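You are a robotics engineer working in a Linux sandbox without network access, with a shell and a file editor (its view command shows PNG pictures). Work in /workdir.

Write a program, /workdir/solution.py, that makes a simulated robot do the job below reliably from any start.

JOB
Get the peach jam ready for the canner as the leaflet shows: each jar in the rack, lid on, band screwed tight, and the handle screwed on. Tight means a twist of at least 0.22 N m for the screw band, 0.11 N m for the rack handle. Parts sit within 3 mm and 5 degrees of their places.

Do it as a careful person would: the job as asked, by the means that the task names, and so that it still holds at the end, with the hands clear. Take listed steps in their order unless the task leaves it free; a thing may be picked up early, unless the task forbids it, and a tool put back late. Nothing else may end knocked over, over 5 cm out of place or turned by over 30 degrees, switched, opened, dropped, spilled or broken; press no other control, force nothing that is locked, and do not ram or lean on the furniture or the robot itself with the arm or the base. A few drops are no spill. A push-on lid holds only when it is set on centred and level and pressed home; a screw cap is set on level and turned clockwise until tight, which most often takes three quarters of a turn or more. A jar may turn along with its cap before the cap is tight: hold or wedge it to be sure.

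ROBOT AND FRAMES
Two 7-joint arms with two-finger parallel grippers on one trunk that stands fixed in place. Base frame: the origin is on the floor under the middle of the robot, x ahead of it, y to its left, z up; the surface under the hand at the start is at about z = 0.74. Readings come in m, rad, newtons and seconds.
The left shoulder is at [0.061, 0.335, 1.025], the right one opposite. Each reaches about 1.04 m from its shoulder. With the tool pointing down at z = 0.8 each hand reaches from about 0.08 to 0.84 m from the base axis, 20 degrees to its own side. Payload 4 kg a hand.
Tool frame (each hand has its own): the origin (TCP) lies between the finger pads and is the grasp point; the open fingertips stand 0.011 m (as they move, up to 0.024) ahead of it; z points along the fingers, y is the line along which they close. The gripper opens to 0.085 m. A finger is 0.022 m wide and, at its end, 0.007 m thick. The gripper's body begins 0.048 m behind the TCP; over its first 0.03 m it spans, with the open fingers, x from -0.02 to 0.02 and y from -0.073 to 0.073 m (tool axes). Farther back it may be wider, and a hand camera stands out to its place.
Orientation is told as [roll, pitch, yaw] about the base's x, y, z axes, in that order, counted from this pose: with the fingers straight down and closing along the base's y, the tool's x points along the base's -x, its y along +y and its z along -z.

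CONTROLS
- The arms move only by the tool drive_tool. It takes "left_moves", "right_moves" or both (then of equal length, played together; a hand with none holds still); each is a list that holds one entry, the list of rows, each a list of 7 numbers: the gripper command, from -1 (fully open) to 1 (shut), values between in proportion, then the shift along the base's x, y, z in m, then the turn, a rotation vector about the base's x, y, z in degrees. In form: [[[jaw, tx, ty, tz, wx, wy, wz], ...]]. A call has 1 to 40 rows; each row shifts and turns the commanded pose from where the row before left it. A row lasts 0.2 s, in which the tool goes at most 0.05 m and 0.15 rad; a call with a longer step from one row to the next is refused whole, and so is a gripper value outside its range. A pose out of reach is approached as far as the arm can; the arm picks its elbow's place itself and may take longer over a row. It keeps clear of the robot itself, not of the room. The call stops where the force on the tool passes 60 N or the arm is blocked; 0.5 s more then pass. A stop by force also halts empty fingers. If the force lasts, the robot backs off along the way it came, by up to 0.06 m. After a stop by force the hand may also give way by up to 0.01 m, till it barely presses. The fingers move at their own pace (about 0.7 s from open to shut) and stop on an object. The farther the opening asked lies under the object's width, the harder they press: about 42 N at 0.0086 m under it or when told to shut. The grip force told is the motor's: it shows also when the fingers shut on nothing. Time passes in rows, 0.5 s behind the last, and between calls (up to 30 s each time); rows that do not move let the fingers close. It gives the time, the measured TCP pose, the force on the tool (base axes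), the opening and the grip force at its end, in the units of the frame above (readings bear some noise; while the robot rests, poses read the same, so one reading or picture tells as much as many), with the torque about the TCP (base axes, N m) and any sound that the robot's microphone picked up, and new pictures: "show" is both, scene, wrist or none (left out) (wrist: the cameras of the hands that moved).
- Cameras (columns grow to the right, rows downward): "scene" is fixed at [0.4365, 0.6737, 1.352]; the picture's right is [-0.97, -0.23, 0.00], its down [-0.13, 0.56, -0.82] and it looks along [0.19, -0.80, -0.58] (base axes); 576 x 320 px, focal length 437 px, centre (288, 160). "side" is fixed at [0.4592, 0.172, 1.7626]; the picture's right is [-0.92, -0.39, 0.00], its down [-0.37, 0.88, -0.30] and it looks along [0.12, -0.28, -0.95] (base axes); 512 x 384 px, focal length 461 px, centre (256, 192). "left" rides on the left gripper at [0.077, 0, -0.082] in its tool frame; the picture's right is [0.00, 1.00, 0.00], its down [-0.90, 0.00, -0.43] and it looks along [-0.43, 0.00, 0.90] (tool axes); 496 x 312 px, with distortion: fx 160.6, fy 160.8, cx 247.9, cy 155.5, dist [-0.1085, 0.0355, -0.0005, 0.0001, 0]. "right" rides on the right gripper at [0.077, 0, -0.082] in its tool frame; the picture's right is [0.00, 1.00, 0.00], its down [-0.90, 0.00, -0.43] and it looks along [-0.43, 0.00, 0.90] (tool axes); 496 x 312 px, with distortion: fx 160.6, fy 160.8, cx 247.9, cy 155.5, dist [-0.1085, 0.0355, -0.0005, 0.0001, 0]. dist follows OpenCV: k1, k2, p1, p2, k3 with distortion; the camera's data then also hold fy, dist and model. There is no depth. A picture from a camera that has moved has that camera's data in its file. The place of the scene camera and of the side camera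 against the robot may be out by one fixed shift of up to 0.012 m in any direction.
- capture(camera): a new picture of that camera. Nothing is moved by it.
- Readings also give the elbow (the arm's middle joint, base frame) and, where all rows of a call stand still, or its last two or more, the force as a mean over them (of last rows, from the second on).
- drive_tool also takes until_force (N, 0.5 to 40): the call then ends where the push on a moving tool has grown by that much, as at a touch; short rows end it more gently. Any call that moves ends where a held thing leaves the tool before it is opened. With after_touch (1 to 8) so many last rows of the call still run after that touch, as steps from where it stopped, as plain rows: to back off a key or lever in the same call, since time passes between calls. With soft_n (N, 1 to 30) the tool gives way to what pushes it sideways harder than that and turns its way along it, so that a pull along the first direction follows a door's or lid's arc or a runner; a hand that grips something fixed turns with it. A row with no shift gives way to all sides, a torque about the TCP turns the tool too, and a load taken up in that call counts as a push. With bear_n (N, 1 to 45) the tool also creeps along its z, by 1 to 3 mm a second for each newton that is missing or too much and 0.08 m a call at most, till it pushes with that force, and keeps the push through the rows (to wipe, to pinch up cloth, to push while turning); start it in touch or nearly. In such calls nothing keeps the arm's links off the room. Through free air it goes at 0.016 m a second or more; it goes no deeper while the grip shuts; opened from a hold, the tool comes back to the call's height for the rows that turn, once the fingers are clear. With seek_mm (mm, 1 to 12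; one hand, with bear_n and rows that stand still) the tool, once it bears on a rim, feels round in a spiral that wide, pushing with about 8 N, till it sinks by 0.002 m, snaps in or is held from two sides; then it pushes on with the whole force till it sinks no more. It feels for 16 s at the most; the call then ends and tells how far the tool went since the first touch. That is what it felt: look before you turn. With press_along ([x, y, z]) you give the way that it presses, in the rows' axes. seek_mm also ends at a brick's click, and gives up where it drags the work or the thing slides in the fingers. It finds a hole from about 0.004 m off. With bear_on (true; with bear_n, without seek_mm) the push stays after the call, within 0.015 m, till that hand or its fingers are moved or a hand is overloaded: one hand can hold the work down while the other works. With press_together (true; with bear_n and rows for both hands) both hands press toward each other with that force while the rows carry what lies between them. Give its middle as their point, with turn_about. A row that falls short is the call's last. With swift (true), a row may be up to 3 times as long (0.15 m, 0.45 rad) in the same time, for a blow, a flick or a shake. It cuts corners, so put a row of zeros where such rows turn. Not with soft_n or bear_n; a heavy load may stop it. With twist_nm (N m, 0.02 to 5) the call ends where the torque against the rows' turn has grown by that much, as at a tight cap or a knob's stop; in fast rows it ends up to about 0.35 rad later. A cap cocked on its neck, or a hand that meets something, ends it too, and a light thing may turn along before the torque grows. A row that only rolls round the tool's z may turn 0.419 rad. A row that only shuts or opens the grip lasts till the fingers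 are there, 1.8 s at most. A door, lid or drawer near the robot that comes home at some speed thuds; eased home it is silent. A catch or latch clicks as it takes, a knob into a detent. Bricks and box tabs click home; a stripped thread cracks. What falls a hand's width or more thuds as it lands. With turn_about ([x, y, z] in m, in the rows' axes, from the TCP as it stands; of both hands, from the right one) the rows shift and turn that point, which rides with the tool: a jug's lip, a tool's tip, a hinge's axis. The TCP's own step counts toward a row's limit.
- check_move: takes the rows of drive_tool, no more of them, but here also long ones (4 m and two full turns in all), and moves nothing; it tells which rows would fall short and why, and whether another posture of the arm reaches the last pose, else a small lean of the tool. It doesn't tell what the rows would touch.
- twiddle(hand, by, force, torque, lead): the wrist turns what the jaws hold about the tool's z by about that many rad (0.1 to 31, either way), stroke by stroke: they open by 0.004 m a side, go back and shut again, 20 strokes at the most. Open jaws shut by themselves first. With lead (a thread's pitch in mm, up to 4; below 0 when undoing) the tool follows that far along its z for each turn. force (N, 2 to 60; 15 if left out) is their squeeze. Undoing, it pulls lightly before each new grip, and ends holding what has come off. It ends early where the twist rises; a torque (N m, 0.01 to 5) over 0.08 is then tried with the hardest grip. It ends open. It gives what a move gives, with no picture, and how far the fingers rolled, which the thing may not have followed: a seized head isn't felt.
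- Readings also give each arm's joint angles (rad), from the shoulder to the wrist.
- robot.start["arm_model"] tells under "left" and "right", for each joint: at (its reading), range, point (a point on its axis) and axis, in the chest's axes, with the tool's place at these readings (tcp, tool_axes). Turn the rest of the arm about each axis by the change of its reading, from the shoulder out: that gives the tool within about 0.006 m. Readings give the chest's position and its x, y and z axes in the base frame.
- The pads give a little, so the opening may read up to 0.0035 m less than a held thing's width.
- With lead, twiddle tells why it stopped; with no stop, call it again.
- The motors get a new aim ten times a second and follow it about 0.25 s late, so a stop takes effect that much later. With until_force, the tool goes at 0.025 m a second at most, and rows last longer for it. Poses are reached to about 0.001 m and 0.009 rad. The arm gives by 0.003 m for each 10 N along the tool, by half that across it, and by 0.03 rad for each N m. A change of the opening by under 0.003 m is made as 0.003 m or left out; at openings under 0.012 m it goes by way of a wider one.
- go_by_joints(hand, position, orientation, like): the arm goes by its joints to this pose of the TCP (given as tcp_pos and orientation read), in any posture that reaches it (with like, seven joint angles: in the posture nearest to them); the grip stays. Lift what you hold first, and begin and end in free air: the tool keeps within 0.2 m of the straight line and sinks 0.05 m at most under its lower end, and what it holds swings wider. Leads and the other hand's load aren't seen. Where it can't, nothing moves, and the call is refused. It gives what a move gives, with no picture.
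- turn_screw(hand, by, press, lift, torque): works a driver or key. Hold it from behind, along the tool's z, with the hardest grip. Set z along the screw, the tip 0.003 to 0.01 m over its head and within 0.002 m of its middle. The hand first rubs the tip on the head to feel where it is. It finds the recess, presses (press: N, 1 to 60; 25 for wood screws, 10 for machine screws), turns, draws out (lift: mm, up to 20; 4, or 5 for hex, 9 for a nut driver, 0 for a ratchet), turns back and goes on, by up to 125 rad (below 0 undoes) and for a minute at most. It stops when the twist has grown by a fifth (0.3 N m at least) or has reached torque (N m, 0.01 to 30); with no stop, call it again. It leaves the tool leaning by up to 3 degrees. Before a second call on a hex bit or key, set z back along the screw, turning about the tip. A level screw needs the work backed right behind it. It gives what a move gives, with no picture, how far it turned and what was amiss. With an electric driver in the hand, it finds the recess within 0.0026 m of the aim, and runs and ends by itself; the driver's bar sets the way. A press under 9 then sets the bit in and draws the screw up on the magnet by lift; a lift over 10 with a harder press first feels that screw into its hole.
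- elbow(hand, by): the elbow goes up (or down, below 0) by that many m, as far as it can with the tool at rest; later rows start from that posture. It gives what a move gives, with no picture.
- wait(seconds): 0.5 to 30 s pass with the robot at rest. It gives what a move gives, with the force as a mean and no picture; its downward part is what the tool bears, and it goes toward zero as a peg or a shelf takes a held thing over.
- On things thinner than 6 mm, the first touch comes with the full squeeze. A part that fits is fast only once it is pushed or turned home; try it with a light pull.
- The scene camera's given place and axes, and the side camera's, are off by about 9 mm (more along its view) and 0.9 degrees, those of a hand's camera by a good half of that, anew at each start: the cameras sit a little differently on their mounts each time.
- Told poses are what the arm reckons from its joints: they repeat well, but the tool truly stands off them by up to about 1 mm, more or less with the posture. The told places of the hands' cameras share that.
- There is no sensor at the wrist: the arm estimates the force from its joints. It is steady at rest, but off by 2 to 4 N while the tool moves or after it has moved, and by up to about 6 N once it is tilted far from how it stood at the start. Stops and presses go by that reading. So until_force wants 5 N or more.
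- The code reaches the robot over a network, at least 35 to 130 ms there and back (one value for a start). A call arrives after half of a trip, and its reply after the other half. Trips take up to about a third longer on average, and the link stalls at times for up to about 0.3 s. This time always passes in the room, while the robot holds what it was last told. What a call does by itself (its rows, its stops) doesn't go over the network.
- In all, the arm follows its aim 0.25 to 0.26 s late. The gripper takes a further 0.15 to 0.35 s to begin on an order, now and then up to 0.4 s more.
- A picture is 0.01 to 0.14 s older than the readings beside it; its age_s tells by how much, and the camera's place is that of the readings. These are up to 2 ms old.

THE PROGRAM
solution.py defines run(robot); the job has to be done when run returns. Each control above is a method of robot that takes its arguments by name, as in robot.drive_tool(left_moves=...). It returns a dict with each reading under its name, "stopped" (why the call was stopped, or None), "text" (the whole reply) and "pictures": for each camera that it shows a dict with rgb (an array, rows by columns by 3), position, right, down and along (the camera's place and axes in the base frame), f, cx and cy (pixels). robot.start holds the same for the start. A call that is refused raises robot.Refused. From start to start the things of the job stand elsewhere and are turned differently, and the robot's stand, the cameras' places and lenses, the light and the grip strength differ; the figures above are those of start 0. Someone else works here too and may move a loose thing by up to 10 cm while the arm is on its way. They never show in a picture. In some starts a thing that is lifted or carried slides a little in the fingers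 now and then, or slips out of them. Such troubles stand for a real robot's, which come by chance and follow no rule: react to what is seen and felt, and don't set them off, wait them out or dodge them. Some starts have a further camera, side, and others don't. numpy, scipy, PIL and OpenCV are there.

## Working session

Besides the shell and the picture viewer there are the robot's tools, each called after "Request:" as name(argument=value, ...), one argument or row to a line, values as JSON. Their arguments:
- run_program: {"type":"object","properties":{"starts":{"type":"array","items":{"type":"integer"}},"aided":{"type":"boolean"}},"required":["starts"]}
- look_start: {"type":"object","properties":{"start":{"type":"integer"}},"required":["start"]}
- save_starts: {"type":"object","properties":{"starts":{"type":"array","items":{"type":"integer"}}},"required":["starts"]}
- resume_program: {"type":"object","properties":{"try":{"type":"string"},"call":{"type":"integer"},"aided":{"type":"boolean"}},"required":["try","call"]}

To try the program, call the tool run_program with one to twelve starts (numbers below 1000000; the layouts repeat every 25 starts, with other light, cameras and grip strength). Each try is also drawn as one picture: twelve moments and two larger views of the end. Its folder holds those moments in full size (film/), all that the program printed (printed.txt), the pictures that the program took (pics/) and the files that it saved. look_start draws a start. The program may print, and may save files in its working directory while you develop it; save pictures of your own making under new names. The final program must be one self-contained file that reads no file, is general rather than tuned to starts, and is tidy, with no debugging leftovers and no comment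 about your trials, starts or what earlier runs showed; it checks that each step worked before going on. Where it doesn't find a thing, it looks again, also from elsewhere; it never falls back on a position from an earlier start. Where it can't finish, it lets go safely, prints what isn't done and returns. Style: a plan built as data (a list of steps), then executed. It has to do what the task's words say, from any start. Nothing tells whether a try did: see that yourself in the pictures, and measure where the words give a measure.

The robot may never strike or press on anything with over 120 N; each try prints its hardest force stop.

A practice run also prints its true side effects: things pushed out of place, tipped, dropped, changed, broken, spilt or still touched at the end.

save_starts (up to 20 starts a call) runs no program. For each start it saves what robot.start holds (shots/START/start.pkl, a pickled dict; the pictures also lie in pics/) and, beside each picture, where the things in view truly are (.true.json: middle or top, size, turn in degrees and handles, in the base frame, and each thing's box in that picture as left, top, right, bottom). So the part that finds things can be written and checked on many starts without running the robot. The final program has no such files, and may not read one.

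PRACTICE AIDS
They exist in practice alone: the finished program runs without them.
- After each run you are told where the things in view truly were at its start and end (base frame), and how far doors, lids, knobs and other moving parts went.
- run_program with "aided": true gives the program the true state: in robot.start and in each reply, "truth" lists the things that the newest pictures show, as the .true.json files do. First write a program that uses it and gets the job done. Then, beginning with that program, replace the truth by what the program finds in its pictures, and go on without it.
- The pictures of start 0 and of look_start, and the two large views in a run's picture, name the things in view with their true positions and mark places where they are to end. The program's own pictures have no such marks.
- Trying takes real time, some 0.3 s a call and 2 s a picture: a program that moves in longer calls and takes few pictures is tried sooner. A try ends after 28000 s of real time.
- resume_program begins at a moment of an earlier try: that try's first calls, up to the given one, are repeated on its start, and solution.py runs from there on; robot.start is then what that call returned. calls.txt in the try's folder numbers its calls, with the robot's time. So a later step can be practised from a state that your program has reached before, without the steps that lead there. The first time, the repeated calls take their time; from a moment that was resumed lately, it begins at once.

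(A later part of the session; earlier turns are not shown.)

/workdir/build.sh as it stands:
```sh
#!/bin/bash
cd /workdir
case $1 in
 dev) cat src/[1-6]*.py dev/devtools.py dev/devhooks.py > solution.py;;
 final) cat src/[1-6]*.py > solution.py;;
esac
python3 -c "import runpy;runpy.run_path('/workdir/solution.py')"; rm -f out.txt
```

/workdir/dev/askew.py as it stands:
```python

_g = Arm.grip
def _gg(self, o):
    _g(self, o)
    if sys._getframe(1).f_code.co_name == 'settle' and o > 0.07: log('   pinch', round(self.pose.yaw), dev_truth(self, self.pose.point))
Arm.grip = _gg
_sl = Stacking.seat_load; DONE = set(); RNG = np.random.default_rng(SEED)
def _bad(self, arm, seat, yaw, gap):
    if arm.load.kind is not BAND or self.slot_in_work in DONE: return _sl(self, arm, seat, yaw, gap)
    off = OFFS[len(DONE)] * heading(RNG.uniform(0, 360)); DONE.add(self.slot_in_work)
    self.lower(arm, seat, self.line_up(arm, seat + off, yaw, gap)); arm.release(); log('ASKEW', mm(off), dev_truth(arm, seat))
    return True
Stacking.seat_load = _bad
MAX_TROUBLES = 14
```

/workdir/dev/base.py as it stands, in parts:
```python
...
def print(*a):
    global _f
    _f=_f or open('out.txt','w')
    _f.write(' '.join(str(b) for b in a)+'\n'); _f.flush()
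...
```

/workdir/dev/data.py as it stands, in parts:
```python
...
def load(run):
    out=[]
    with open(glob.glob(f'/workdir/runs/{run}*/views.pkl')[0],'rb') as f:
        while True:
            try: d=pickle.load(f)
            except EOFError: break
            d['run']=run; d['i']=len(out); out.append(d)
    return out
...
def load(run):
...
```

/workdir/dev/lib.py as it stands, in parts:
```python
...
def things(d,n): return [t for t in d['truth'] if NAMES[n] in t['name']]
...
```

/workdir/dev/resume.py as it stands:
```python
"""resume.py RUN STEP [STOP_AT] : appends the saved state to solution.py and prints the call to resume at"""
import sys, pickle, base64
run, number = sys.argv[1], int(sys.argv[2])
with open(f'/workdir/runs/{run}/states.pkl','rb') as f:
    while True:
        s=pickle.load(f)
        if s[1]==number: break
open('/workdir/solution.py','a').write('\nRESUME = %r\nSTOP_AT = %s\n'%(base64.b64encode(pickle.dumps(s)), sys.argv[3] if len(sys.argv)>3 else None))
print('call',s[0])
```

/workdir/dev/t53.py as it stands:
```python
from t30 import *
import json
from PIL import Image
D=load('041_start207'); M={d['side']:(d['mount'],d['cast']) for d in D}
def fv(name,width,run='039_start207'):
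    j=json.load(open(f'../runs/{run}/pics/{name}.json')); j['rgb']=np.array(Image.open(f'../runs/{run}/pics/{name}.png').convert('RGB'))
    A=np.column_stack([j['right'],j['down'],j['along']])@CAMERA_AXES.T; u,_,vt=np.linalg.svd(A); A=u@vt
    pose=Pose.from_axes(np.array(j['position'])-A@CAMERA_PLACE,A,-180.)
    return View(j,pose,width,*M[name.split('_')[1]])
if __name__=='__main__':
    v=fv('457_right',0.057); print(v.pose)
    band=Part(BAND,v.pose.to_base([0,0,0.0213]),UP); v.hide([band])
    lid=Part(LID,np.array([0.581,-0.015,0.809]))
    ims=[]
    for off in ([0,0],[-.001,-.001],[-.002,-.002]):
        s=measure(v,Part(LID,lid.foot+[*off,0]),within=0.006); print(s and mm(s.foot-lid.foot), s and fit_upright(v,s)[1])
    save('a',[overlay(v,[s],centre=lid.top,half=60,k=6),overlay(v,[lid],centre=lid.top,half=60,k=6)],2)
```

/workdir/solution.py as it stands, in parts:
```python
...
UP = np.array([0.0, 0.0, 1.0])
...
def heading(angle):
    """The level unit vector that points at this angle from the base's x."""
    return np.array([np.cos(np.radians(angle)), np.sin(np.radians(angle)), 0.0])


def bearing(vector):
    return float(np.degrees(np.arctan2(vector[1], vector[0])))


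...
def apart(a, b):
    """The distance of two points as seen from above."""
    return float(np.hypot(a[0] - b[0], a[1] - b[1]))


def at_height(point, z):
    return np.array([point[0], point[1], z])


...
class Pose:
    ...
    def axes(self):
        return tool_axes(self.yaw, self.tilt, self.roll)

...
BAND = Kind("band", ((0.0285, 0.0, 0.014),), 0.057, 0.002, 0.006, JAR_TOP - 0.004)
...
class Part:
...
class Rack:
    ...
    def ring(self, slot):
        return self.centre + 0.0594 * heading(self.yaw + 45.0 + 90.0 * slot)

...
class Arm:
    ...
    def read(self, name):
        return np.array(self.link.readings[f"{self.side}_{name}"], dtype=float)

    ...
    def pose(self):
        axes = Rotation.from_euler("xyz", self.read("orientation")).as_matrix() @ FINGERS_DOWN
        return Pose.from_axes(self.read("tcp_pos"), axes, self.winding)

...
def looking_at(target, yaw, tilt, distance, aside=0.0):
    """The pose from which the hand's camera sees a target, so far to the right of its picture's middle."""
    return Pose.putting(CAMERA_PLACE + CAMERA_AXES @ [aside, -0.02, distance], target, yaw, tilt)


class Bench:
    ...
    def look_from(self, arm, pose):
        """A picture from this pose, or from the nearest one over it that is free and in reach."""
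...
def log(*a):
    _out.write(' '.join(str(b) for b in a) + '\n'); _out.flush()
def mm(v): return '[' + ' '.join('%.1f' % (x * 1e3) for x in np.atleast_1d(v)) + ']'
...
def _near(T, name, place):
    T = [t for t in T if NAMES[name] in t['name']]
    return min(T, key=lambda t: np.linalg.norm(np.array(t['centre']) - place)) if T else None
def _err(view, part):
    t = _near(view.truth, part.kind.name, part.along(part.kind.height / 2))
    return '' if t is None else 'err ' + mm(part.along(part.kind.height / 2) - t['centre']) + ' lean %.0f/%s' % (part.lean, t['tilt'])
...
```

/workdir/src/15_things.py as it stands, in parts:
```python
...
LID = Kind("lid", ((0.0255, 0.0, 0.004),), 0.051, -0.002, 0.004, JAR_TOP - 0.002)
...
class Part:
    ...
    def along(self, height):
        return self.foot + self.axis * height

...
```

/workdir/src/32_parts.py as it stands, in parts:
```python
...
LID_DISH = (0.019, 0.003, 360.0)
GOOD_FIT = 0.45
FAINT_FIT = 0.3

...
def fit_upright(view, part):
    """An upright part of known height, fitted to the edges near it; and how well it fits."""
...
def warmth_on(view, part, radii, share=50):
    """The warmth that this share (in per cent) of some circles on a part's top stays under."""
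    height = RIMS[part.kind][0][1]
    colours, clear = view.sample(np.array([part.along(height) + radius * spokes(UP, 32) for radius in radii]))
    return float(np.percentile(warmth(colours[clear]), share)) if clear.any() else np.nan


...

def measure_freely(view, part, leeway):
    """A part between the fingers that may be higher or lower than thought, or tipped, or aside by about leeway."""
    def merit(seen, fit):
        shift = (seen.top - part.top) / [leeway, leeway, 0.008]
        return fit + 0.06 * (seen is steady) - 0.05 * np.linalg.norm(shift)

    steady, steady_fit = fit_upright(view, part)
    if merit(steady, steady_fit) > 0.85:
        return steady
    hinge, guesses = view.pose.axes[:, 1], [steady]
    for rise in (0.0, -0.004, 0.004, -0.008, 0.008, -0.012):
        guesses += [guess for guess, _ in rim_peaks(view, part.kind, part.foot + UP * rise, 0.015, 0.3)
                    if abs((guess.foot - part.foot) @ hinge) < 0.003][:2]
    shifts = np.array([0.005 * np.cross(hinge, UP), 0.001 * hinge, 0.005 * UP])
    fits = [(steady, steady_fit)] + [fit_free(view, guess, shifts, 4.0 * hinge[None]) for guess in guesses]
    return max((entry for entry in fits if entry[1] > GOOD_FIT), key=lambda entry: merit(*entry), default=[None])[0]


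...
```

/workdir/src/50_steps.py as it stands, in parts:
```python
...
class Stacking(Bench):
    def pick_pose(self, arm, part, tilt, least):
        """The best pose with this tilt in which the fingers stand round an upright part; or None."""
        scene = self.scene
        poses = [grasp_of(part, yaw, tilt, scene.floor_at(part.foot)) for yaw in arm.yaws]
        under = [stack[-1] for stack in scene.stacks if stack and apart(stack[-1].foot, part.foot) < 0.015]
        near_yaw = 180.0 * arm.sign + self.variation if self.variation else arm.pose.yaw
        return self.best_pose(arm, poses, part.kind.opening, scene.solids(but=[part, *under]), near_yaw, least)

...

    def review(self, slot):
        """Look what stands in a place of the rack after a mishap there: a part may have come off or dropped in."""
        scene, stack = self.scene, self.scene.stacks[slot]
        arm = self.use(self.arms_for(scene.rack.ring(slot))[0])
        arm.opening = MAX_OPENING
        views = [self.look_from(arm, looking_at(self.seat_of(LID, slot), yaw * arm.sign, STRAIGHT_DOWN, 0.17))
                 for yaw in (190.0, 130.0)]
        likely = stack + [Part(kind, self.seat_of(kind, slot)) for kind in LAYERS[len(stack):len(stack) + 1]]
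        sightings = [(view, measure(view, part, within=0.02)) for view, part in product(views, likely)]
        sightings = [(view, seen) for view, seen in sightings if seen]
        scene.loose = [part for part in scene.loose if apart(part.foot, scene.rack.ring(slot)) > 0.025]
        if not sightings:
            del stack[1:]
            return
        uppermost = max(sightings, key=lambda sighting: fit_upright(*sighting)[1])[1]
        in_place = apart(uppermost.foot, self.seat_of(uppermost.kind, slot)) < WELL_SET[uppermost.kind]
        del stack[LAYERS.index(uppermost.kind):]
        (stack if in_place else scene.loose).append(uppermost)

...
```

Request:
resume_program(
  try="041_start207",
  call=253,
  aided=true,
)

```text
start 207: the program ran to its end; ended at 1722 s after 854 calls; force stops 0; side effects: none; picture: runs/043_start207/film.png
truly, at the start (base frame, m): small canning rack middle [0.623, 0.023, 0.757], turned -95.0 degrees; little peach jam jar middle [0.6, 0.295, 0.775], turned -90.0 degrees; flat canning lid middle [0.487, -0.172, 0.763], turned -90.0 degrees; little peach jam jar middle [0.6, 0.205, 0.775], turned -90.0 degrees; flat canning lid middle [0.487, -0.25, 0.763], turned -90.0 degrees; little peach jam jar middle [0.51, 0.295, 0.775], turned -90.0 degrees; flat canning lid middle [0.565, -0.172, 0.763], turned -90.0 degrees; little peach jam jar middle [0.51, 0.205, 0.775], turned -90.0 degrees; flat canning lid middle [0.565, -0.25, 0.763], turned -90.0 degrees; screw band middle [0.665, -0.408, 0.747], turned -77.0 degrees; screw band middle [0.545, -0.341, 0.755], turned -72.0 degrees; screw band middle [0.643, -0.172, 0.755], turned -90.0 degrees; screw band middle [0.643, -0.25, 0.755], turned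 -90.0 degrees; rack handle middle [0.711, -0.272, 0.758], turned 46.0 degrees; blue enamel jar tray middle [0.555, 0.25, 0.745], turned -90.0 degrees; lid drying board middle [0.565, -0.25, 0.753], turned -90.0 degrees
truly, at the end (base frame, m): small canning rack middle [0.625, 0.02, 0.757], turned -94.0 degrees; little peach jam jar middle [0.58, -0.02, 0.78], turned -54.0 degrees; flat canning lid middle [0.664, -0.024, 0.811], turned -173.0 degrees; little peach jam jar middle [0.585, 0.066, 0.78], turned -87.0 degrees; flat canning lid middle [0.67, 0.059, 0.811], turned 150.0 degrees; little peach jam jar middle [0.67, 0.059, 0.78], turned 154.0 degrees; flat canning lid middle [0.58, -0.021, 0.811], turned -89.0 degrees; little peach jam jar middle [0.664, -0.024, 0.78], turned -146.0 degrees; flat canning lid middle [0.587, 0.072, 0.813], turned -68.0 degrees; screw band middle [0.664, -0.024, 0.807], turned -12.0 degrees; screw band middle [0.735, 0.102, 0.747], turned -175.0 degrees; screw band middle [0.587, 0.081, 0.812], turned 116.0 degrees; screw band middle [0.67, 0.059, 0.807], turned -7.0 degrees; rack handle middle [0.707, -0.268, 0.758], turned 114.0 degrees; water bottle middle [0.55, 0.71, 0.906], turned 90.0 degrees; blue enamel jar tray middle [0.555, 0.25, 0.745], turned -90.0 degrees
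Trouble in 'set the far left band on its jar': the band is not between the fingers.
Trouble in 'screw the far left band down': the band did not show as level on its jar.
Trouble in 'screw the far left band down': the band did not show as level on its jar.
Trouble in 'screw the far left band down': the band did not show as level on its jar.
Trouble in 'set the far right band on its jar': the band does not sit in its place.
Trouble in 'set the near left band on its jar': the band does not sit in its place.
Trouble in 'set the near left band on its jar': the band finds no seat on the lid.
Trouble in 'set the near left band on its jar': the jar is not where it was.
Trouble in 'set the near left band on its jar': the jar is not where it was.
Trouble in 'set the near left band on its jar': the jar is not where it was.
Trouble in 'set the near left band on its jar': the jar is not where it was.
Trouble in 'set the near left band on its jar': the jar is not where it was.
Trouble in 'set the near left band on its jar': no upright jar is to be seen.
Not done: set the near left band on its jar; screw the near left band down; set the near right band on its jar; screw the near right band down.
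```

```bash
cd /workdir; d=$(ls -dt runs/* | head -1); echo $d; grep -v 'exact\|feel \|line_up\|plan_\|see_part\|see_band z\|pick #\| rack #\|take ' $d/out.txt | cut -c1-170
```

```text
runs/043_start207
== 15 set the far left band on its jar call 253 t 321.4 cpu 1
TROUBLE call 258 the band is not between the fingers [('fill', 1768), ('pick', 1662)]
     right t 330.1 [ 0.5451 -0.3382  0.7707] [-259.8   -8.9    0.1] F [ 0.  -0.8  0.9] T [0.24 0.07 0.01] w 0.0711 0.0 j [ 0.5  0.9  0.7  1.8 -0.6  0.7 -1. ]
     measure review #3 jar 0.58 NONE, prior err [-0.4 1.6 0.0] lean 0/0
     measure review #3 lid 0.89 shift [1.6 -0.4 0.0] err [0.9 0.9 -0.0] lean 0/0
     measure review #3 band 0.26 NONE, prior err [25.3 234.2 59.0] lean 0/0
     measure review #4 jar 0.64 NONE, prior err [-0.4 1.6 0.0] lean 0/0
     measure review #4 lid 0.57 shift [0.7 -0.6 0.0] err [0.0 0.6 -0.0] lean 0/0
     measure review #4 band 0.34 NONE, prior err [25.3 234.2 59.0] lean 0/0
     review ['jar', 'lid'] []
     survey board [ 0.5654 -0.2505  0.753 ] leaflet True missing [0, 0, 0, 0] b[664.7 -407.3] b[643.1 -250.0] h[749.9 -229.4] b[510.4 -296.8] b[643.2 -172.6]
     measure see_seat #12 lid 0.74 shift [-1.2 0.2 0.0] err [-0.4 0.0 -0.0] lean 0/0
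     measure_freely lower #14 band 0.85 shift [-1.9 -0.6 6.3] err [0.6 -0.5 0.3] lean 1/0
     lower False off [-1.4 -0.3 5.5] F [-1.5 -1.9  8. ]
ASKEW [-4.0 -0.3 0.0] band [0.66, 0.058, 0.813] tilt 33 jar [0.669, 0.061, 0.78] -89.0 rel 23.0 rack -94.0
     measure <genexpr> #15 band 0.34 NONE, prior err [8.6 3.0 1.0] lean 0/33
     measure <genexpr> #16 band 0.48 shift [-1.5 -2.8 0.0] err [7.2 0.2 1.0] lean 0/33
== 16 screw the far left band down call 306 t 402.2 cpu 17
     measure see_band #17 band 0.41 NONE, prior err [7.2 0.2 1.0] lean 0/33
     measure see_band #17 band 0.35 NONE, prior err [7.2 0.2 -6.0] lean 0/33
   pinch 225 band [0.662, 0.056, 0.814] tilt 29 jar [0.669, 0.061, 0.78] -89.0 rel 28.0 rack -94.0
   pinch 170 band [0.665, 0.06, 0.814] tilt 22 jar [0.669, 0.061, 0.78] -89.0 rel 24.0 rack -94.0
   pinch 115 band [0.666, 0.061, 0.814] tilt 19 jar [0.669, 0.062, 0.78] -89.0 rel 23.0 rack -94.0
TROUBLE call 330 the band did not show as level on its jar [('run_down', 1853), ('reach_band', 1843)]
     left t 440.2 [0.6681 0.0612 0.8211] [114.9  -0.    0. ] F [ 0.  -0.4  0.1] T [-0.06  0.05  0.17] w 0.078 0.1 j [ 0.4  1.1 -0.1  0.8  0.1  1.2  0.7]
     measure review #19 jar 0.63 NONE, prior err [-0.5 0.0 0.0] lean 0/0
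     measure review #19 lid 0.37 shift [2.2 -0.3 0.0] err [1.8 -0.3 -0.0] lean 0/0
     measure review #19 band 0.78 shift [-3.2 -0.5 0.0] err [-0.7 0.6 0.0] lean 0/19
     measure review #20 jar 0.44 NONE, prior err [-0.5 0.0 0.0] lean 0/0
     measure review #20 lid 0.56 shift [-4.2 2.1 0.0] err [-4.7 2.1 -0.0] lean 0/0
     measure review #20 band 0.60 shift [-3.6 -0.8 0.0] err [-1.1 0.2 0.0] lean 0/19
     review ['jar', 'lid', 'band'] []
     survey board [ 0.5653 -0.2496  0.753 ] leaflet True missing [0, 0, 0, 0] b[665.1 -407.3] b[643.6 -249.8] h[750.1 -229.6] b[643.4 -172.6]
     measure see_band #26 band 0.33 NONE, prior err [-0.7 0.6 0.0] lean 0/19
     measure see_band #26 band 0.35 NONE, prior err [-0.7 0.6 -7.0] lean 0/19
   pinch 225 band [0.666, 0.061, 0.814] tilt 20 jar [0.669, 0.062, 0.78] -89.0 rel 23.0 rack -94.0
   pinch 170 band [0.666, 0.062, 0.814] tilt 20 jar [0.669, 0.062, 0.78] -89.0 rel 23.0 rack -94.0
   pinch 115 band [0.666, 0.061, 0.814] tilt 20 jar [0.669, 0.062, 0.78] -90.0 rel 22.0 rack -94.0
TROUBLE call 375 the band did not show as level on its jar [('run_down', 1853), ('reach_band', 1843)]
     left t 516.0 [0.6683 0.0618 0.8215] [114.9  -0.3   0.1] F [-1.2  1.1  0.4] T [-0.29 -0.23  0.12] w 0.078 0.0 j [ 0.2  1.1 -0.5  0.8  0.5  1.3  0.5]
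     measure review #28 jar 0.68 NONE, prior err [-0.3 0.2 0.0] lean 0/0
     measure review #28 lid 0.43 shift [2.7 -0.1 0.0] err [1.4 0.1 -0.0] lean 0/0
     measure review #28 band 0.76 shift [-2.7 -0.2 0.0] err [0.0 1.0 0.0] lean 0/20
     measure review #29 jar 0.48 NONE, prior err [-0.3 0.2 0.0] lean 0/0
     measure review #29 lid 0.50 shift [1.9 0.8 0.0] err [0.6 1.1 -0.0] lean 0/0
     measure review #29 band 0.58 shift [-1.7 -0.4 0.0] err [1.0 0.8 0.0] lean 0/20
     review ['jar', 'lid', 'band'] []
     survey board [ 0.5654 -0.2502  0.753 ] leaflet True missing [0, 0, 0, 0] h[749.1 -228.3] b[664.0 -407.1] b[642.5 -249.6] b[643.1 -172.3]
     measure see_band #35 band 0.29 NONE, prior err [0.0 1.0 0.0] lean 0/20
     measure see_band #35 band 0.37 NONE, prior err [0.0 1.0 -7.0] lean 0/20
   pinch 225 band [0.666, 0.061, 0.814] tilt 20 jar [0.669, 0.062, 0.78] -90.0 rel 22.0 rack -94.0
   pinch 170 band [0.666, 0.062, 0.814] tilt 21 jar [0.669, 0.062, 0.78] -90.0 rel 22.0 rack -94.0
   pinch 115 band [0.694, 0.046, 0.802] tilt 78 jar [0.668, 0.062, 0.78] -90.0 rel 10.0 rack -95.0
TROUBLE call 424 the band did not show as level on its jar [('run_down', 1853), ('reach_band', 1843)]
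     left t 592.9 [0.6687 0.0626 0.8218] [115.    0.1  -0.4] F [0.5 1.5 0.4] T [-0.26  0.08  0.06] w 0.078 0.1 j [ 0.2  1.2 -0.7  0.8  0.7  1.3  0.4]
     measure review #37 jar 0.62 NONE, prior err [0.8 0.4 0.0] lean 0/0
     measure review #37 lid 0.88 shift [0.2 -0.1 0.0] err [1.1 0.3 -0.0] lean 0/0
     measure review #37 band 0.35 NONE, prior err [-66.2 -38.6 67.0] lean 0/0
     measure review #38 jar 0.68 NONE, prior err [0.8 0.4 0.0] lean 0/0
     measure review #38 lid 0.50 shift [0.3 -0.8 0.0] err [1.2 -0.4 -0.0] lean 0/0
     measure review #38 band 0.39 NONE, prior err [-66.2 -38.6 67.0] lean 0/0
     review ['jar', 'lid'] []
     unfold left [-1.   0.6 -1.   1.6  0.5  1.2  0.1] -> [-0.4  0.4 -0.   1.7  0.   1.1  0.5]
     survey board [ 0.5657 -0.2503  0.753 ] leaflet True missing [0, 0, 0, 0] b[664.8 -407.2] b[643.3 -249.8] h[748.2 -227.7] b[735.0 101.5] b[643.4 -172.2]
     measure see_seat #46 lid 0.75 shift [-1.0 0.2 0.0] err [-0.2 -0.6 -0.0] lean 0/0
     measure_freely lower #48 band 0.89 shift [0.7 0.1 0.0] err [0.6 -0.5 1.0] lean 0/0
     lower True off [-0.1 -0.6 -0.8] F [-2.6 -0.2  8. ]
     measure <genexpr> #49 band 0.89 shift [0.7 0.2 0.0] err [0.6 -0.4 1.0] lean 0/0
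     measure see_band #51 band 0.82 shift [1.2 0.7 0.0] err [1.8 0.3 1.0] lean 0/0
     measure see_band #51 band 0.49 shift [-0.4 1.4 0.0] err [0.2 1.0 -6.0] lean 0/0
     measure see_band #52 band 0.59 shift [-2.8 -5.9 0.0] err [-3.1 -4.6 7.0] lean 0/0
     measure see_band #52 band 0.82 shift [-0.1 -1.6 0.0] err [-0.4 -0.2 -0.0] lean 0/0
== 17 set the far right band on its jar call 502 t 731.3 cpu 53
     measure see_seat #55 lid 0.72 shift [0.8 -0.6 0.0] err [-0.1 -0.9 -0.0] lean 0/0
     measure_freely lower #57 band 0.54 shift [3.8 3.2 -2.6] err [-2.4 4.2 -8.6] lean 2/0
     lower False off [-0.5 0.5 5.6] F [ 1.  -0.8  7.2]
ASKEW [4.8 -1.5 0.0] band [0.693, -0.041, 0.801] tilt 88 jar [0.662, -0.023, 0.78] -29.0 rel 259.0 rack -95.0
     measure <genexpr> #58 band 0.40 NONE, prior err [-31.1 16.1 13.0] lean 0/88
     measure <genexpr> #59 band 0.36 NONE, prior err [-8.1 -85.9 7.0] lean 0/0
TROUBLE call 530 the band does not sit in its place [('fill', 1768), ('set_down', 1742)]
     right t 762.7 [ 0.6652 -0.029   0.8944] [-129.7   -9.3    0.5] F [ 0.7 -1.5 -1.4] T [0.25 0.06 0.  ] w 0.0711 0.1 j [ 0.5  0.9  0.1  1.  -0.2  1.1  0.5]
     measure review #61 jar 0.55 NONE, prior err [0.5 -0.7 0.0] lean 0/0
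     measure review #61 lid 0.72 shift [0.9 0.7 0.0] err [0.4 0.0 -0.0] lean 0/0
     measure review #61 band 0.33 NONE, prior err [-7.5 -84.7 7.0] lean 0/0
     measure review #62 jar 0.42 NONE, prior err [0.5 -0.7 0.0] lean 0/0
     measure review #62 lid 0.77 shift [0.6 0.5 0.0] err [0.1 -0.2 -0.0] lean 0/0
     measure review #62 band 0.34 NONE, prior err [-7.5 -84.7 7.0] lean 0/0
     review ['jar', 'lid'] []
     survey board [ 0.5655 -0.2503  0.753 ] leaflet True missing [0, 0, 0, 0] h[749.9 -229.3] b[665.0 -407.4] b[735.1 101.7] b[688.7 -87.9]
     measure see_seat #70 lid 0.46 shift [0.2 -0.0 0.0] err [0.0 -1.3 -0.0] lean 0/0
     measure_freely lower #72 band 0.94 shift [-0.4 1.6 0.0] err [0.6 -0.8 1.0] lean 0/0
     lower True off [-0.2 -0.1 -3.0] F [-0.7 -0.9  7.2]
     measure <genexpr> #73 band 0.85 shift [-0.6 1.5 0.0] err [0.5 -0.9 1.0] lean 0/0
== 18 screw the far right band down call 579 t 839.6 cpu 68
     measure see_band #75 band 0.80 shift [0.3 0.8 0.0] err [0.8 -0.1 1.0] lean 0/0
     measure see_band #75 band 0.62 shift [-5.2 -0.4 0.0] err [-4.7 -1.3 -6.0] lean 0/0
     measure see_band #76 band 0.59 shift [-0.2 -4.3 0.0] err [-0.4 -5.3 7.0] lean 0/0
     measure see_band #76 band 0.79 shift [0.9 1.0 0.0] err [0.7 -0.1 -0.0] lean 0/0
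== 19 set the near left band on its jar call 604 t 901.5 cpu 69
     measure see_seat #79 lid 0.72 shift [0.8 -0.8 0.0] err [-0.3 0.5 -0.0] lean 0/0
     measure_freely lower #81 band 0.89 shift [2.8 2.1 6.4] err [0.5 -1.2 0.4] lean 2/1
     lower False off [0.3 -0.6 5.6] F [-1.9 -2.4  7.9]
ASKEW [2.2 2.8 0.0] band [0.59, 0.076, 0.813] tilt 32 jar [0.586, 0.068, 0.78] -90.0 rel 182.0 rack -94.0
     measure <genexpr> #82 band 0.25 NONE, prior err [-3.3 -8.5 1.0] lean 0/32
     measure <genexpr> #83 band 0.40 NONE, prior err [-3.3 -8.5 1.0] lean 0/32
TROUBLE call 631 the band does not sit in its place [('fill', 1768), ('set_down', 1742)]
     right t 930.7 [0.5886 0.0702 0.8942] [-269.9   -0.4   -0.1] F [-0.8  0.  -0.5] T [ 0.15 -0.05 -0.16] w 0.0711 0.0 j [ 0.8  1.   0.3  0.7 -0.3  1.4 -2.1]
     measure review #85 jar 0.55 NONE, prior err [1.2 0.0 0.0] lean 0/0
     measure review #85 lid 0.76 shift [0.4 1.0 0.0] err [0.7 0.1 -0.0] lean 0/0
     measure review #85 band 0.40 NONE, prior err [-2.8 -8.0 1.0] lean 0/32
     measure review #86 jar 0.48 NONE, prior err [1.2 0.0 0.0] lean 0/0
     measure review #86 lid 0.58 shift [0.7 1.0 0.0] err [0.9 0.1 -0.0] lean 0/0
     measure review #86 band 0.48 shift [2.0 7.3 0.0] err [-0.8 -0.7 1.0] lean 0/32
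     review ['jar', 'lid'] []
     survey board [ 0.5653 -0.2498  0.753 ] leaflet True missing [0, 0, 1, 0] b[734.8 101.5] h[750.7 -229.0]
     measure see_seat #104 lid 0.57 shift [-1.0 0.0 0.0] err [-0.6 0.3 -0.0] lean 0/0
     measure_freely lower #106 band 0.48 shift [3.7 0.4 0.7] err [-0.7 -6.2 1.7] lean 2/34
     lower False off [1.6 0.0 3.6] F [-3.3  1.6  7.6]
     measure_freely lower #109 band 0.52 shift [1.0 2.2 2.0] err [-1.5 -6.4 4.0] lean 0/40
     lower False off [0.3 2.1 13.7] F [-1.8  2.2  7.1]
     measure_freely lower #112 band 0.47 shift [0.6 0.2 -5.1] err [-3.1 -9.5 -3.1] lean 1/42
     lower False off [1.9 0.5 13.8] F [-1.8  1.3  7.3]
     measure_freely lower #115 band 0.53 shift [-1.6 -3.2 -2.4] err [-4.0 -10.8 -0.4] lean 2/44
     lower False off [1.4 0.3 15.4] F [-1.1  1.3  7.3]
     measure_freely lower #118 band 0.43 shift [-2.4 -2.7 -4.0] err [-1.9 -10.3 -2.0] lean 1/43
     lower False off [1.2 -0.7 15.3] F [-2.1  2.4  7.6]
     measure_freely lower #121 band 0.50 shift [4.6 0.7 2.1] err [3.2 -9.9 4.1] lean 2/48
     lower False off [-0.1 0.2 16.3] F [-2.4 -1.   7.6]
     measure see_seat #122 lid 0.32 NONE, prior err [-0.5 -6.6 -2.0] lean 0/4
     measure see_seat #123 lid 0.30 NONE, prior err [-0.6 -6.3 -2.0] lean 0/4
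TROUBLE call 799 the band finds no seat on the lid [('fill', 1768), ('set_down', 1735), ('bring_to_seat', 1727)]
     left t 1131.7 [0.6675 0.0462 0.8575] [-15.3  -0.    0.2] F [-1.2  1.   0.7] T [-0.15 -0.13 -0.08] w 0.0564 21.2 j [ 0.2  1.1 -0.8  0.7  0.7  1.4  2.7]
     measure review #125 jar 0.34 NONE, prior err [1.3 -0.5 0.0] lean 0/0
     measure review #125 lid 0.41 NONE, prior err [-0.7 -6.5 -2.0] lean 0/4
     measure review #125 band 0.31 NONE, prior err [-0.7 -15.5 2.0] lean 0/47
     measure review #126 jar 0.63 shift [2.8 5.8 0.0] err [4.0 5.3 0.0] lean 0/0
     measure review #126 lid 0.39 NONE, prior err [-0.7 -6.5 -2.0] lean 0/4
     measure review #126 band 0.33 NONE, prior err [-0.7 -15.5 2.0] lean 0/47
     review [] ['jar[589.0 71.3 749.0]']
     survey board [ 0.5651 -0.2498  0.753 ] leaflet True missing [0, 0, 1, 0] j[589.0 71.3] b[735.3 102.0] h[748.7 -227.8] l[656.9 -99.0]
     left t 1235.3 [0.5895 0.072  0.8635] [169.9   0.2  -0.1] F [ 1.2  0.6 -0.4] T [-0.28  0.15  0.06] w 0.0705 0.0 j [ 0.2  0.9 -0.6  1.2  0.5  1.2 -0.6]
     measure review #145 jar 0.60 shift [4.0 7.3 0.0] err [4.2 6.8 0.0] lean 0/0
     measure review #146 jar 0.67 shift [3.5 5.6 0.0] err [3.7 5.2 0.0] lean 0/0
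     review [] ['jar[588.7 71.2 749.0]']
     unfold left [-0.9  0.5 -0.9  1.6  0.5  1.2  0.1] -> [-0.4  0.4 -0.   1.7 -0.   1.1  0.5]
     survey board [ 0.565 -0.25   0.753] leaflet True missing [0, 1, 1, 0] j[588.7 71.2] h[749.5 -228.4] b[735.4 102.6]
     left t 1333.0 [0.5888 0.0712 0.8637] [170.2  -0.    0. ] F [-1.4  1.7 -1. ] T [-0.23 -0.17 -0.07] w 0.0705 0.0 j [ 0.5  0.8  0.1  1.2 -0.1  1.1 -0.2]
     measure review #165 jar 0.61 shift [3.7 7.8 0.0] err [4.0 6.6 0.0] lean 0/0
     measure review #166 jar 0.67 shift [3.5 6.2 0.0] err [3.8 5.0 0.0] lean 0/0
     review [] ['jar[588.8 71.0 749.0]']
     survey board [ 0.565  -0.2499  0.753 ] leaflet True missing [0, 0, 1, 0] j[588.8 71.0] h[749.0 -228.3] b[735.7 102.5] l[702.1 -69.1]
     left t 1429.5 [0.5877 0.0716 0.863 ] [250.   -0.1   0.1] F [-0.5  2.   1.2] T [-0.46 -0.11  0.06] w 0.0705 0.1 j [ 0.5  0.8  0.1  1.2 -0.1  1.1 -1.6]
     measure review #185 jar 0.56 shift [4.0 7.7 0.0] err [4.2 6.9 0.0] lean 0/0
     measure review #186 jar 0.65 shift [3.6 6.2 0.0] err [3.8 5.3 0.0] lean 0/0
     review [] ['jar[588.8 71.3 749.0]']
     survey board [ 0.5655 -0.2503  0.753 ] leaflet True missing [0, 1, 1, 0] j[588.8 71.3] h[751.4 -228.9] b[736.4 103.7]
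     left t 1526.5 [0.5893 0.0712 0.8639] [90.  -0.2  0.2] F [-0.2  0.4  1.2] T [-0.21 -0.05 -0.07] w 0.0705 0.0 j [ 0.1  1.  -0.9  1.2  0.7  1.3  0.7]
     measure review #205 jar 0.64 shift [4.4 7.9 0.0] err [4.6 7.0 0.0] lean 0/0
     measure review #206 jar 0.71 shift [3.6 5.9 0.0] err [3.7 5.0 0.0] lean 0/0
     review [] ['jar[588.7 71.0 749.0]']
     unfold left [-1.   0.6 -1.   1.6  0.5  1.2  0.1] -> [-0.4  0.4 -0.   1.7  0.   1.1  0.5]
     survey board [ 0.5655 -0.2504  0.753 ] leaflet True missing [0, 0, 1, 0] j[588.7 71.0] b[736.1 102.5] h[750.5 -228.3] l[655.4 -98.3]
     left t 1626.5 [0.5886 0.071  0.8636] [160.1  -0.    0. ] F [ 0.9  0.2 -0.2] T [-0.1   0.04  0.08] w 0.0705 0.0 j [ 0.5  0.8 -0.   1.2  0.   1.1 -0.1]
     measure review #225 jar 0.41 NONE, prior err [0.6 -0.4 0.0] lean 0/0
     measure review #226 jar 0.44 NONE, prior err [0.6 -0.4 0.0] lean 0/0
     review [] []
     survey board [ 0.5653 -0.2501  0.753 ] leaflet True missing [1, 1, 1, 0] b[736.3 103.1] h[751.6 -229.2]
TROUBLE call 1104 no upright jar is to be seen [('fill', 1768), ('pick', 1647)]
     left t 1713.9 [0.4923 0.4582 0.9592] [172.4  -7.8   0.2] F [ 1.5  1.3 -0.3] T [-0.33  0.11  0.05] w 0.0852 0.0 j [-0.5  0.3 -0.2  1.7 -0.   0.9  0.4]
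```

```bash
cd /workdir; python3 - <<'EOF'
def sub(p,a,b):
    s=open(p).read(); assert s.count(a)==1,(p,a,s.count(a)); open(p,'w').write(s.replace(a,b))
import shutil; shutil.copy('src_bak39/52_bands.py','src/52_bands.py')
sub('src/32_parts.py','''def measure_freely(view, part, leeway):''','''def see_cocked_band(views, lid):
    """A band that hangs askew on the jar with this lid, if the views show that better than a level one; or None."""
    def guess(direction, lean):
        axis = Rotation.from_rotvec(lean * heading(direction + 90.0), degrees=True).apply(UP)
        middle = at_height(lid.foot + COCKED_SHIFT * lean * heading(direction), BAND.seat + BAND.height / 2)
        return Part(BAND, middle - axis * BAND.height / 2, axis)

    def judged(band):
        for _ in range(2):
            seen, fits = zip(*(fit_upright(view, band) for view in views))
            band = Part(BAND, np.mean([part.foot for part in seen], axis=0), band.axis)
        scatter = max(apart(part.foot, band.foot) for part in seen)
        golden = all(warmth_on(view, band, (0.023, 0.0245), share=80) > 0.42 for view in views)
        return np.mean(fits) - 50.0 * scatter if golden else 0.0, band

    level = [Part(BAND, at_height(lid.foot, BAND.seat + rise)) for rise in (-0.007, 0.0, 0.006)]
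    cocked = [guess(direction, lean) for direction, lean in product(range(0, 360, 20), (20.0, 32.0))]
    merit, band = max(map(judged, level + cocked), key=lambda entry: entry[0])
    return band if merit > GOOD_FIT and band.lean else None


def measure_freely(view, part, leeway):''')
sub('src/32_parts.py','''GOOD_FIT = 0.45
''','''COCKED_SHIFT = 0.00025    # how far a band that hangs askew is off its jar's axis, for each degree
GOOD_FIT = 0.45
''')
p='src/50_steps.py'
sub(p,'''        under = [stack[-1] for stack in scene.stacks if stack and apart(stack[-1].foot, part.foot) < 0.015]
''','''        poses = [pose for pose in poses if abs(pose.axes[:, 1] @ part.axis) < 0.06]
        under = [stack[-1] for stack in scene.stacks if stack and apart(stack[-1].foot, part.foot) < 0.015]
''')
sub(p,'''        scene.loose = [part for part in scene.loose if apart(part.foot, scene.rack.ring(slot)) > 0.025]
        if not sightings:
''','''        scene.loose = [part for part in scene.loose if apart(part.foot, scene.rack.ring(slot)) > 0.025]
        cocked = len(stack) > 1 and self.find_cocked_band(arm, stack[1])
        if cocked:
            scene.loose.append(cocked)
            del stack[2:]
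            return
        if not sightings:
''')
sub(p,'''    def review(self, slot):''','''    def find_cocked_band(self, arm, lid):
        views = [self.look_from(arm, looking_at(lid.top, yaw * arm.sign, 0.0, 0.17)) for yaw in (90.0, 180.0, 270.0)]
        return see_cocked_band(views, lid)

    def review(self, slot):''')
EOF
sed -i '/^_g = Arm.grip/,/^Arm.grip = _gg/d' dev/askew.py; cat >> dev/askew.py <<'EOF'
_scb = see_cocked_band
def see_cocked_band(views, lid):
    t0 = time.process_time(); b = _scb(views, lid); t = _near(views[0].truth, 'band', lid.foot)
    log('   COCKED', '#%d' % views[0].i, b and ('%.0f lean %.0f ' % (bearing(b.axis), b.lean) + _err(views[0], b)), 'truth', t and (mm(np.array(t['centre']) - lid.foot), t['tilt']), '%.1fs' % (time.process_time() - t0))
    return b
EOF
./build.sh dev; python3 dev/resume.py 041_start207 15 23; echo "SEED=2; OFFS=(0.0035,0.003,0.0035,0.003)" >> solution.py; cat dev/askew.py >> solution.py; echo "MAX_TROUBLES = 9" >> solution.py
```

```text
call 253
```

Request:
resume_program(
  try="041_start207",
  call=253,
  aided=true,
)

```text
start 207: the program ran to its end; ended at 1137 s after 490 calls; force stops 0; side effects: none; picture: runs/044_start207/film.png
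truly, at the start (base frame, m): small canning rack middle [0.623, 0.023, 0.757], turned -95.0 degrees; little peach jam jar middle [0.6, 0.295, 0.775], turned -90.0 degrees; flat canning lid middle [0.487, -0.172, 0.763], turned -90.0 degrees; little peach jam jar middle [0.6, 0.205, 0.775], turned -90.0 degrees; flat canning lid middle [0.487, -0.25, 0.763], turned -90.0 degrees; little peach jam jar middle [0.51, 0.295, 0.775], turned -90.0 degrees; flat canning lid middle [0.565, -0.172, 0.763], turned -90.0 degrees; little peach jam jar middle [0.51, 0.205, 0.775], turned -90.0 degrees; flat canning lid middle [0.565, -0.25, 0.763], turned -90.0 degrees; screw band middle [0.665, -0.408, 0.747], turned -77.0 degrees; screw band middle [0.545, -0.341, 0.755], turned -72.0 degrees; screw band middle [0.643, -0.172, 0.755], turned -90.0 degrees; screw band middle [0.643, -0.25, 0.755], turned -90.0 degrees; rack handle middle [0.711, -0.272, 0.758], turned 46.0 degrees; blue enamel jar tray middle [0.555, 0.25, 0.745], turned -90.0 degrees; lid drying board middle [0.565, -0.25, 0.753], turned -90.0 degrees
truly, at the end (base frame, m): small canning rack middle [0.626, 0.023, 0.757], turned -94.0 degrees; little peach jam jar middle [0.582, -0.016, 0.78], turned -70.0 degrees; flat canning lid middle [0.665, -0.023, 0.811], turned 126.0 degrees; little peach jam jar middle [0.588, 0.068, 0.78], turned 152.0 degrees; flat canning lid middle [0.671, 0.061, 0.811], turned 150.0 degrees; little peach jam jar middle [0.671, 0.061, 0.78], turned 153.0 degrees; flat canning lid middle [0.582, -0.016, 0.811], turned -174.0 degrees; little peach jam jar middle [0.665, -0.023, 0.78], turned -151.0 degrees; flat canning lid middle [0.588, 0.067, 0.811], turned 158.0 degrees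; screw band middle [0.582, -0.016, 0.807], turned -13.0 degrees; screw band middle [0.671, 0.061, 0.807], turned -16.0 degrees; screw band middle [0.588, 0.068, 0.807], turned -31.0 degrees; screw band middle [0.665, -0.023, 0.807], turned -34.0 degrees; rack handle middle [0.707, -0.268, 0.758], turned 114.0 degrees; blue enamel jar tray middle [0.555, 0.25, 0.745], turned -90.0 degrees; lid drying board middle [0.565, -0.25, 0.753], turned -90.0 degrees
Trouble in 'set the far left band on its jar': the band is not between the fingers.
Trouble in 'set the far left band on its jar': the band does not sit in its place.
Trouble in 'set the far right band on its jar': the band does not sit in its place.
Trouble in 'set the far right band on its jar': the band is not between the fingers.
Trouble in 'screw the near left band down': the band is not to be seen on its jar.
The jars are ready for the canner.
```

```bash
cd /workdir; cat > dev/ab.sh <<'EOF'
d=$(ls -dt runs/* | head -1); [ -n "$1" ] && d=runs/$1; echo $d; grep 'COCKED\|ASKEW\|TROUBLE\|review \[\| lower [TF]\|take \|pick #\|see_part\|^==' $d/out.txt | cut -c1-130 | sed 's/^ *//; s/ \[(.*//; s/measure_freely/mf/; s/ call .* cpu.*//'
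EOF
bash dev/ab.sh
```

```text
runs/044_start207
== 15 set the far left band on its jar
measure see_part #0 band 0.67 shift [0.4 -0.6 0.0] err [0.4 -0.2 0.0] lean 0/0
mf pick #1 band 0.14 NONE, prior err [35.4 -44.2 0.0] lean 0/0
TROUBLE call 261 the band is not between the fingers
COCKED #5 None truth ('[-25.0 -234.3 -54.0]', 0) 4.7s
review ['jar', 'lid'] []
measure see_part #13 band 0.79 shift [-0.8 -0.3 0.0] err [0.2 0.0 0.0] lean 0/0
mf pick #14 band 0.88 shift [0.3 -0.2 0.0] err [0.5 -0.2 0.0] lean 0/0
take right [510.5 -297.2 748.0] [-200.   -9.   -0.] w 0.0573
lower False off [-0.6 -1.1 5.8] F [-1.5  0.7  7.9]
ASKEW [-0.3 3.5 0.0] band [0.669, 0.07, 0.813] tilt 32 jar [0.669, 0.061, 0.78] -89.0 rel 24.0 rack -94.0
TROUBLE call 317 the band does not sit in its place
COCKED #23 80 lean 32 err [-0.0 -0.5 1.0] lean 32/32 truth ('[0.5 8.3 4.0]', 32) 4.8s
review ['jar', 'lid'] ['band[668.3 65.9 808.1]']
measure see_part #31 band  shift [-0.1 1.0 0.0] err [-0.1 0.6 1.0] lean 32/32
mf pick #32 band  shift [0.3 0.9 0.0] err [0.2 1.5 1.0] lean 32/32
take left [668.5 67.8 808.1] [260.  -0.   0.] w 0.0573
lower True off [0.0 -0.2 0.2] F [-1.4  1.2  5.7]
== 16 screw the far left band down
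== 17 set the far right band on its jar
measure see_part #41 band 0.79 shift [0.3 -0.2 0.0] err [-0.0 -0.0 0.0] lean 0/0
mf pick #42 band 0.83 shift [0.2 0.0 0.0] err [0.2 0.0 0.0] lean 0/0
take right [643.2 -250.0 748.0] [-210.   -0.   -0.] w 0.0567
lower False off [0.1 -0.8 5.2] F [-0.8  1.2  7.4]
ASKEW [-0.9 2.9 0.0] band [0.66, -0.016, 0.813] tilt 32 jar [0.663, -0.024, 0.78] -30.0 rel 295.0 rack -95.0
TROUBLE call 432 the band does not sit in its place
COCKED #51 120 lean 32 err [-0.3 -0.2 1.0] lean 32/32 truth ('[-2.9 8.3 4.0]', 32) 4.6s
review ['jar', 'lid'] ['band[661.6 -19.4 808.1]']
measure see_part #59 band  shift [0.7 -1.3 0.0] err [0.4 -1.5 1.0] lean 32/32
mf pick #60 band  shift [6.7 -12.9 2.3] err [8.7 -17.1 4.3] lean 5/32
TROUBLE call 468 the band is not between the fingers
COCKED #64 120 lean 32 err [0.1 -0.1 1.0] lean 32/32 truth ('[-2.7 8.2 4.0]', 32) 4.7s
review ['jar', 'lid'] ['band[662.0 -19.3 808.1]']
measure see_part #72 band  shift [-0.3 0.2 0.0] err [-0.2 0.2 1.0] lean 32/32
mf pick #73 band  shift [-0.4 0.3 0.0] err [-0.5 0.5 1.0] lean 32/32
take right [661.3 -18.7 808.1] [-60.   0.   0.] w 0.0573
lower True off [-0.2 0.8 -3.2] F [-0.6 -0.5  8.3]
== 18 screw the far right band down
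== 19 set the near left band on its jar
measure see_part #83 band 0.86 shift [0.3 -0.2 0.0] err [0.3 -0.1 0.0] lean 0/0
mf pick #84 band 0.80 shift [-0.4 0.1 0.0] err [-0.1 -0.1 0.0] lean 0/0
take right [642.9 -172.1 748.0] [-230.   -9.   -0.] w 0.0567
lower False off [0.1 -1.1 5.4] F [-0.4 -0.4  7. ]
ASKEW [1.4 -3.2 0.0] band [0.589, 0.063, 0.813] tilt 24 jar [0.588, 0.068, 0.78] -90.0 rel 0.0 rack -95.0
== 20 screw the near left band down
TROUBLE call 586 the band is not to be seen on its jar
COCKED #94 -80 lean 32 err [0.2 0.5 1.0] lean 32/24 truth ('[1.0 -5.4 4.0]', 24) 5.0s
review ['jar', 'lid'] ['band[588.6 67.1 808.1]']
measure see_part #102 band  shift [0.2 0.3 0.0] err [0.4 0.8 1.0] lean 32/24
mf pick #103 band  shift [0.1 -1.8 -1.8] err [0.4 -0.2 -0.3] lean 25/24
take left [588.9 65.7 808.1] [100.   0.   0.] w 0.0567
lower False off [-0.8 -1.5 -3.2] F [-2.5  3.   9.4]
lower True off [-0.9 0.4 0.2] F [-2.   1.9  5.4]
== 21 set the near right band on its jar
measure see_part #115 band 0.92 shift [-0.0 -0.9 0.0] err [-0.2 0.2 0.0] lean 0/0
mf pick #116 band 0.86 shift [0.1 -0.0 0.0] err [-0.0 0.2 0.0] lean 0/0
take right [665.0 -407.8 740.0] [-100.   -1.    0.] w 0.0573
lower False off [-0.6 0.5 5.0] F [-1.8 -2.8  7.8]
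ASKEW [2.5 1.6 0.0] band [0.583, -0.016, 0.814] tilt 17 jar [0.58, -0.017, 0.78] -55.0 rel 338.0 rack -94.0
== 22 screw the near right band down
```

```bash
cd /workdir; ls -dt runs/* | head -2; diff src_bak39/50_steps.py src/50_steps.py | head -120; diff -q src_bak39 src
```

```text
runs/044_start207
runs/043_start207
14c14,15
< AIMS = ((0.0, 0.0), (0.0, 0.0), (0.0, 0.001), (0.0, -0.001), (-0.001, 0.0), (0.001, 0.0))
---
> AIMS = ((0.0, 0.0), (0.0, 0.0), (0.0, 0.0013), (0.0, -0.0013), (-0.0013, 0.0), (0.0013, 0.0))
> LOOKOUTS = ((0.065, 0.0), (0.08, 25.0), (0.08, -25.0))    # how far beside a seat, and how far round it
33a35
>         poses = [pose for pose in poses if abs(pose.axes[:, 1] @ part.axis) < 0.06]
147,148c149,150
<     def see_seat(self, arm, slot, pose):
<         """Look past the held part at what it is to stand on."""
---
>     def see_seat(self, arm, slot, pose, aside, turn):
>         """Look past the held part at what it is to stand on. Tells whether that was seen."""
150,163c152,161
<         for aside, turn in ((0.065, 0.0), (0.08, 25.0), (0.08, -25.0)):
<             lookout = pose.shifted(aside * heading(pose.yaw)).raised(JAR_TOP + 0.025 - arm.load.kind.seat)
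<             view = self.look_from(arm, lookout.turned(turn, self.seat_of(JAR, slot)))
<             view.hide([arm.load.in_base(view.pose)])
<             rack = track_rack(view, self.scene.rack)
<             if rack:
<                 self.scene.move_rack(rack)
<             under = measure(view, stack[-1], within=0.006) if stack else None
<             if under:
<                 for part in stack:
<                     part.foot = at_height(under.foot, part.foot[2])
<             if under or rack and not stack:
<                 return
<         raise Trouble(f"the {stack[-1].kind.name if stack else 'rack'} is not where it was")
---
>         lookout = pose.shifted(aside * heading(pose.yaw)).raised(JAR_TOP + 0.025 - arm.load.kind.seat)
>         view = self.look_from(arm, lookout.turned(turn, self.seat_of(JAR, slot)))
>         view.hide([arm.load.in_base(view.pose)])
>         rack = track_rack(view, self.scene.rack)
>         if rack:
>             self.scene.move_rack(rack)
>         under = measure(view, stack[-1], within=0.006) if stack else None
>         for part in stack if under else ():
>             part.foot = at_height(under.foot, part.foot[2])
>         return bool(under if stack else rack)
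197a196,210
>     def bring_to_seat(self, arm, slot, pose):
>         """Measure the seat and lower the load onto it, after a new look each time, till it sits. Tells the seat.
> 
>         A lid cannot jam, so it is left there even in doubt: the look that follows tells whether it sits.
>         """
>         kind, stack = arm.load.kind, self.scene.stacks[slot]
>         gap = (stack[-1].top[2] if stack else RING_TOP) + 0.01 - kind.seat
>         for lookout in LOOKOUTS:
>             if self.see_seat(arm, slot, pose, *lookout):
>                 seat = self.seat_of(kind, slot)
>                 self.travel(arm, arm.load.upright_at(seat, pose.yaw).raised(gap + 0.004))
>                 if self.seat_load(arm, seat, pose.yaw, gap) or kind is LID:
>                     return seat
>         raise Trouble(f"the {kind.name} finds no seat on the {stack[-1].kind.name if stack else 'rack'}")
> 
204,208c217
<         self.see_seat(arm, slot, pose)
<         seat, gap = self.seat_of(kind, slot), (stack[-1].top[2] if stack else RING_TOP) + 0.01 - kind.seat
<         self.travel(arm, arm.load.upright_at(seat, pose.yaw).raised(gap + 0.004))
<         if not self.seat_load(arm, seat, pose.yaw, gap) and kind is JAR:
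<             raise Trouble("the jar does not go down into its ring")
---
>         seat = self.bring_to_seat(arm, slot, pose)
217a227,230
>     def find_cocked_band(self, arm, lid):
>         views = [self.look_from(arm, looking_at(lid.top, yaw * arm.sign, 0.0, 0.17)) for yaw in (90.0, 180.0, 270.0)]
>         return see_cocked_band(views, lid)
> 
228a242,246
>         cocked = len(stack) > 1 and self.find_cocked_band(arm, stack[1])
>         if cocked:
>             scene.loose.append(cocked)
>             del stack[2:]
>             return
Files src_bak39/32_parts.py and src/32_parts.py differ
Files src_bak39/50_steps.py and src/50_steps.py differ
```

```bash
cd /workdir; ./build.sh dev; cd dev; cat > t57.py <<'EOF'
from t53 import *
import sys
from multiprocessing import Pool
lid=Part(LID,np.array([0.5787,-0.0174,0.809]))
for names in (['533_right'],['533_right','531_right','543_right']):
    b=see_cocked_band([fv(n,0.071) for n in names],lid); print('207',names,b and (mm(b.along(0.007)),b.lean,bearing(b.axis)))
def one(run):
    out=[]
    for d in load(run):
        if not d['tag'].count('see_band') and 'set_down' not in d['tag'].split('<')[:2]: continue
        T=[t for t in things(d,'lid') if t['centre'][2]>0.805]
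        if not T: continue
        v=mk(d,d['mount']); t=min(T,key=lambda t:apart(t['centre'],v.pose.point))
        if apart(t['centre'],v.pose.point)>0.02 or v.pose.point[2]<0.85: continue
        b=see_cocked_band([v],Part(LID,np.array(t['centre'])-0.002*UP+[0.0007,-0.0005,0]))
        B=[u for u in things(d,'band') if apart(u['centre'],t['centre'])<0.015]
        out.append((run,d['i'],B[0]['centre'][2] if B else None,b and b.lean))
    return out
runs=[r.split('/')[2] for r in sorted(glob.glob('../runs/034_*/views.pkl'))]
with Pool(2) as P: R=sum(P.map(one,runs),[])
import collections
print(collections.Counter((r[2],r[3]) for r in R))
EOF
time OMP_NUM_THREADS=1 OPENBLAS_NUM_THREADS=1 python3 t57.py
```

```text
207 ['533_right'] ('[585.1 -14.2 814.0]', 31.99999999999999, 20.0)
207 ['533_right', '531_right', '543_right'] ('[575.2 -18.8 814.0]', 19.999999999999993, -140.0)
Counter({(0.813, None): 80, (0.807, None): 40, (None, None): 35, (None, 19.999999999999993): 4, (None, 31.99999999999999): 1})
real	2m35.765s
user	4m10.018s
sys	0m0.614s
```

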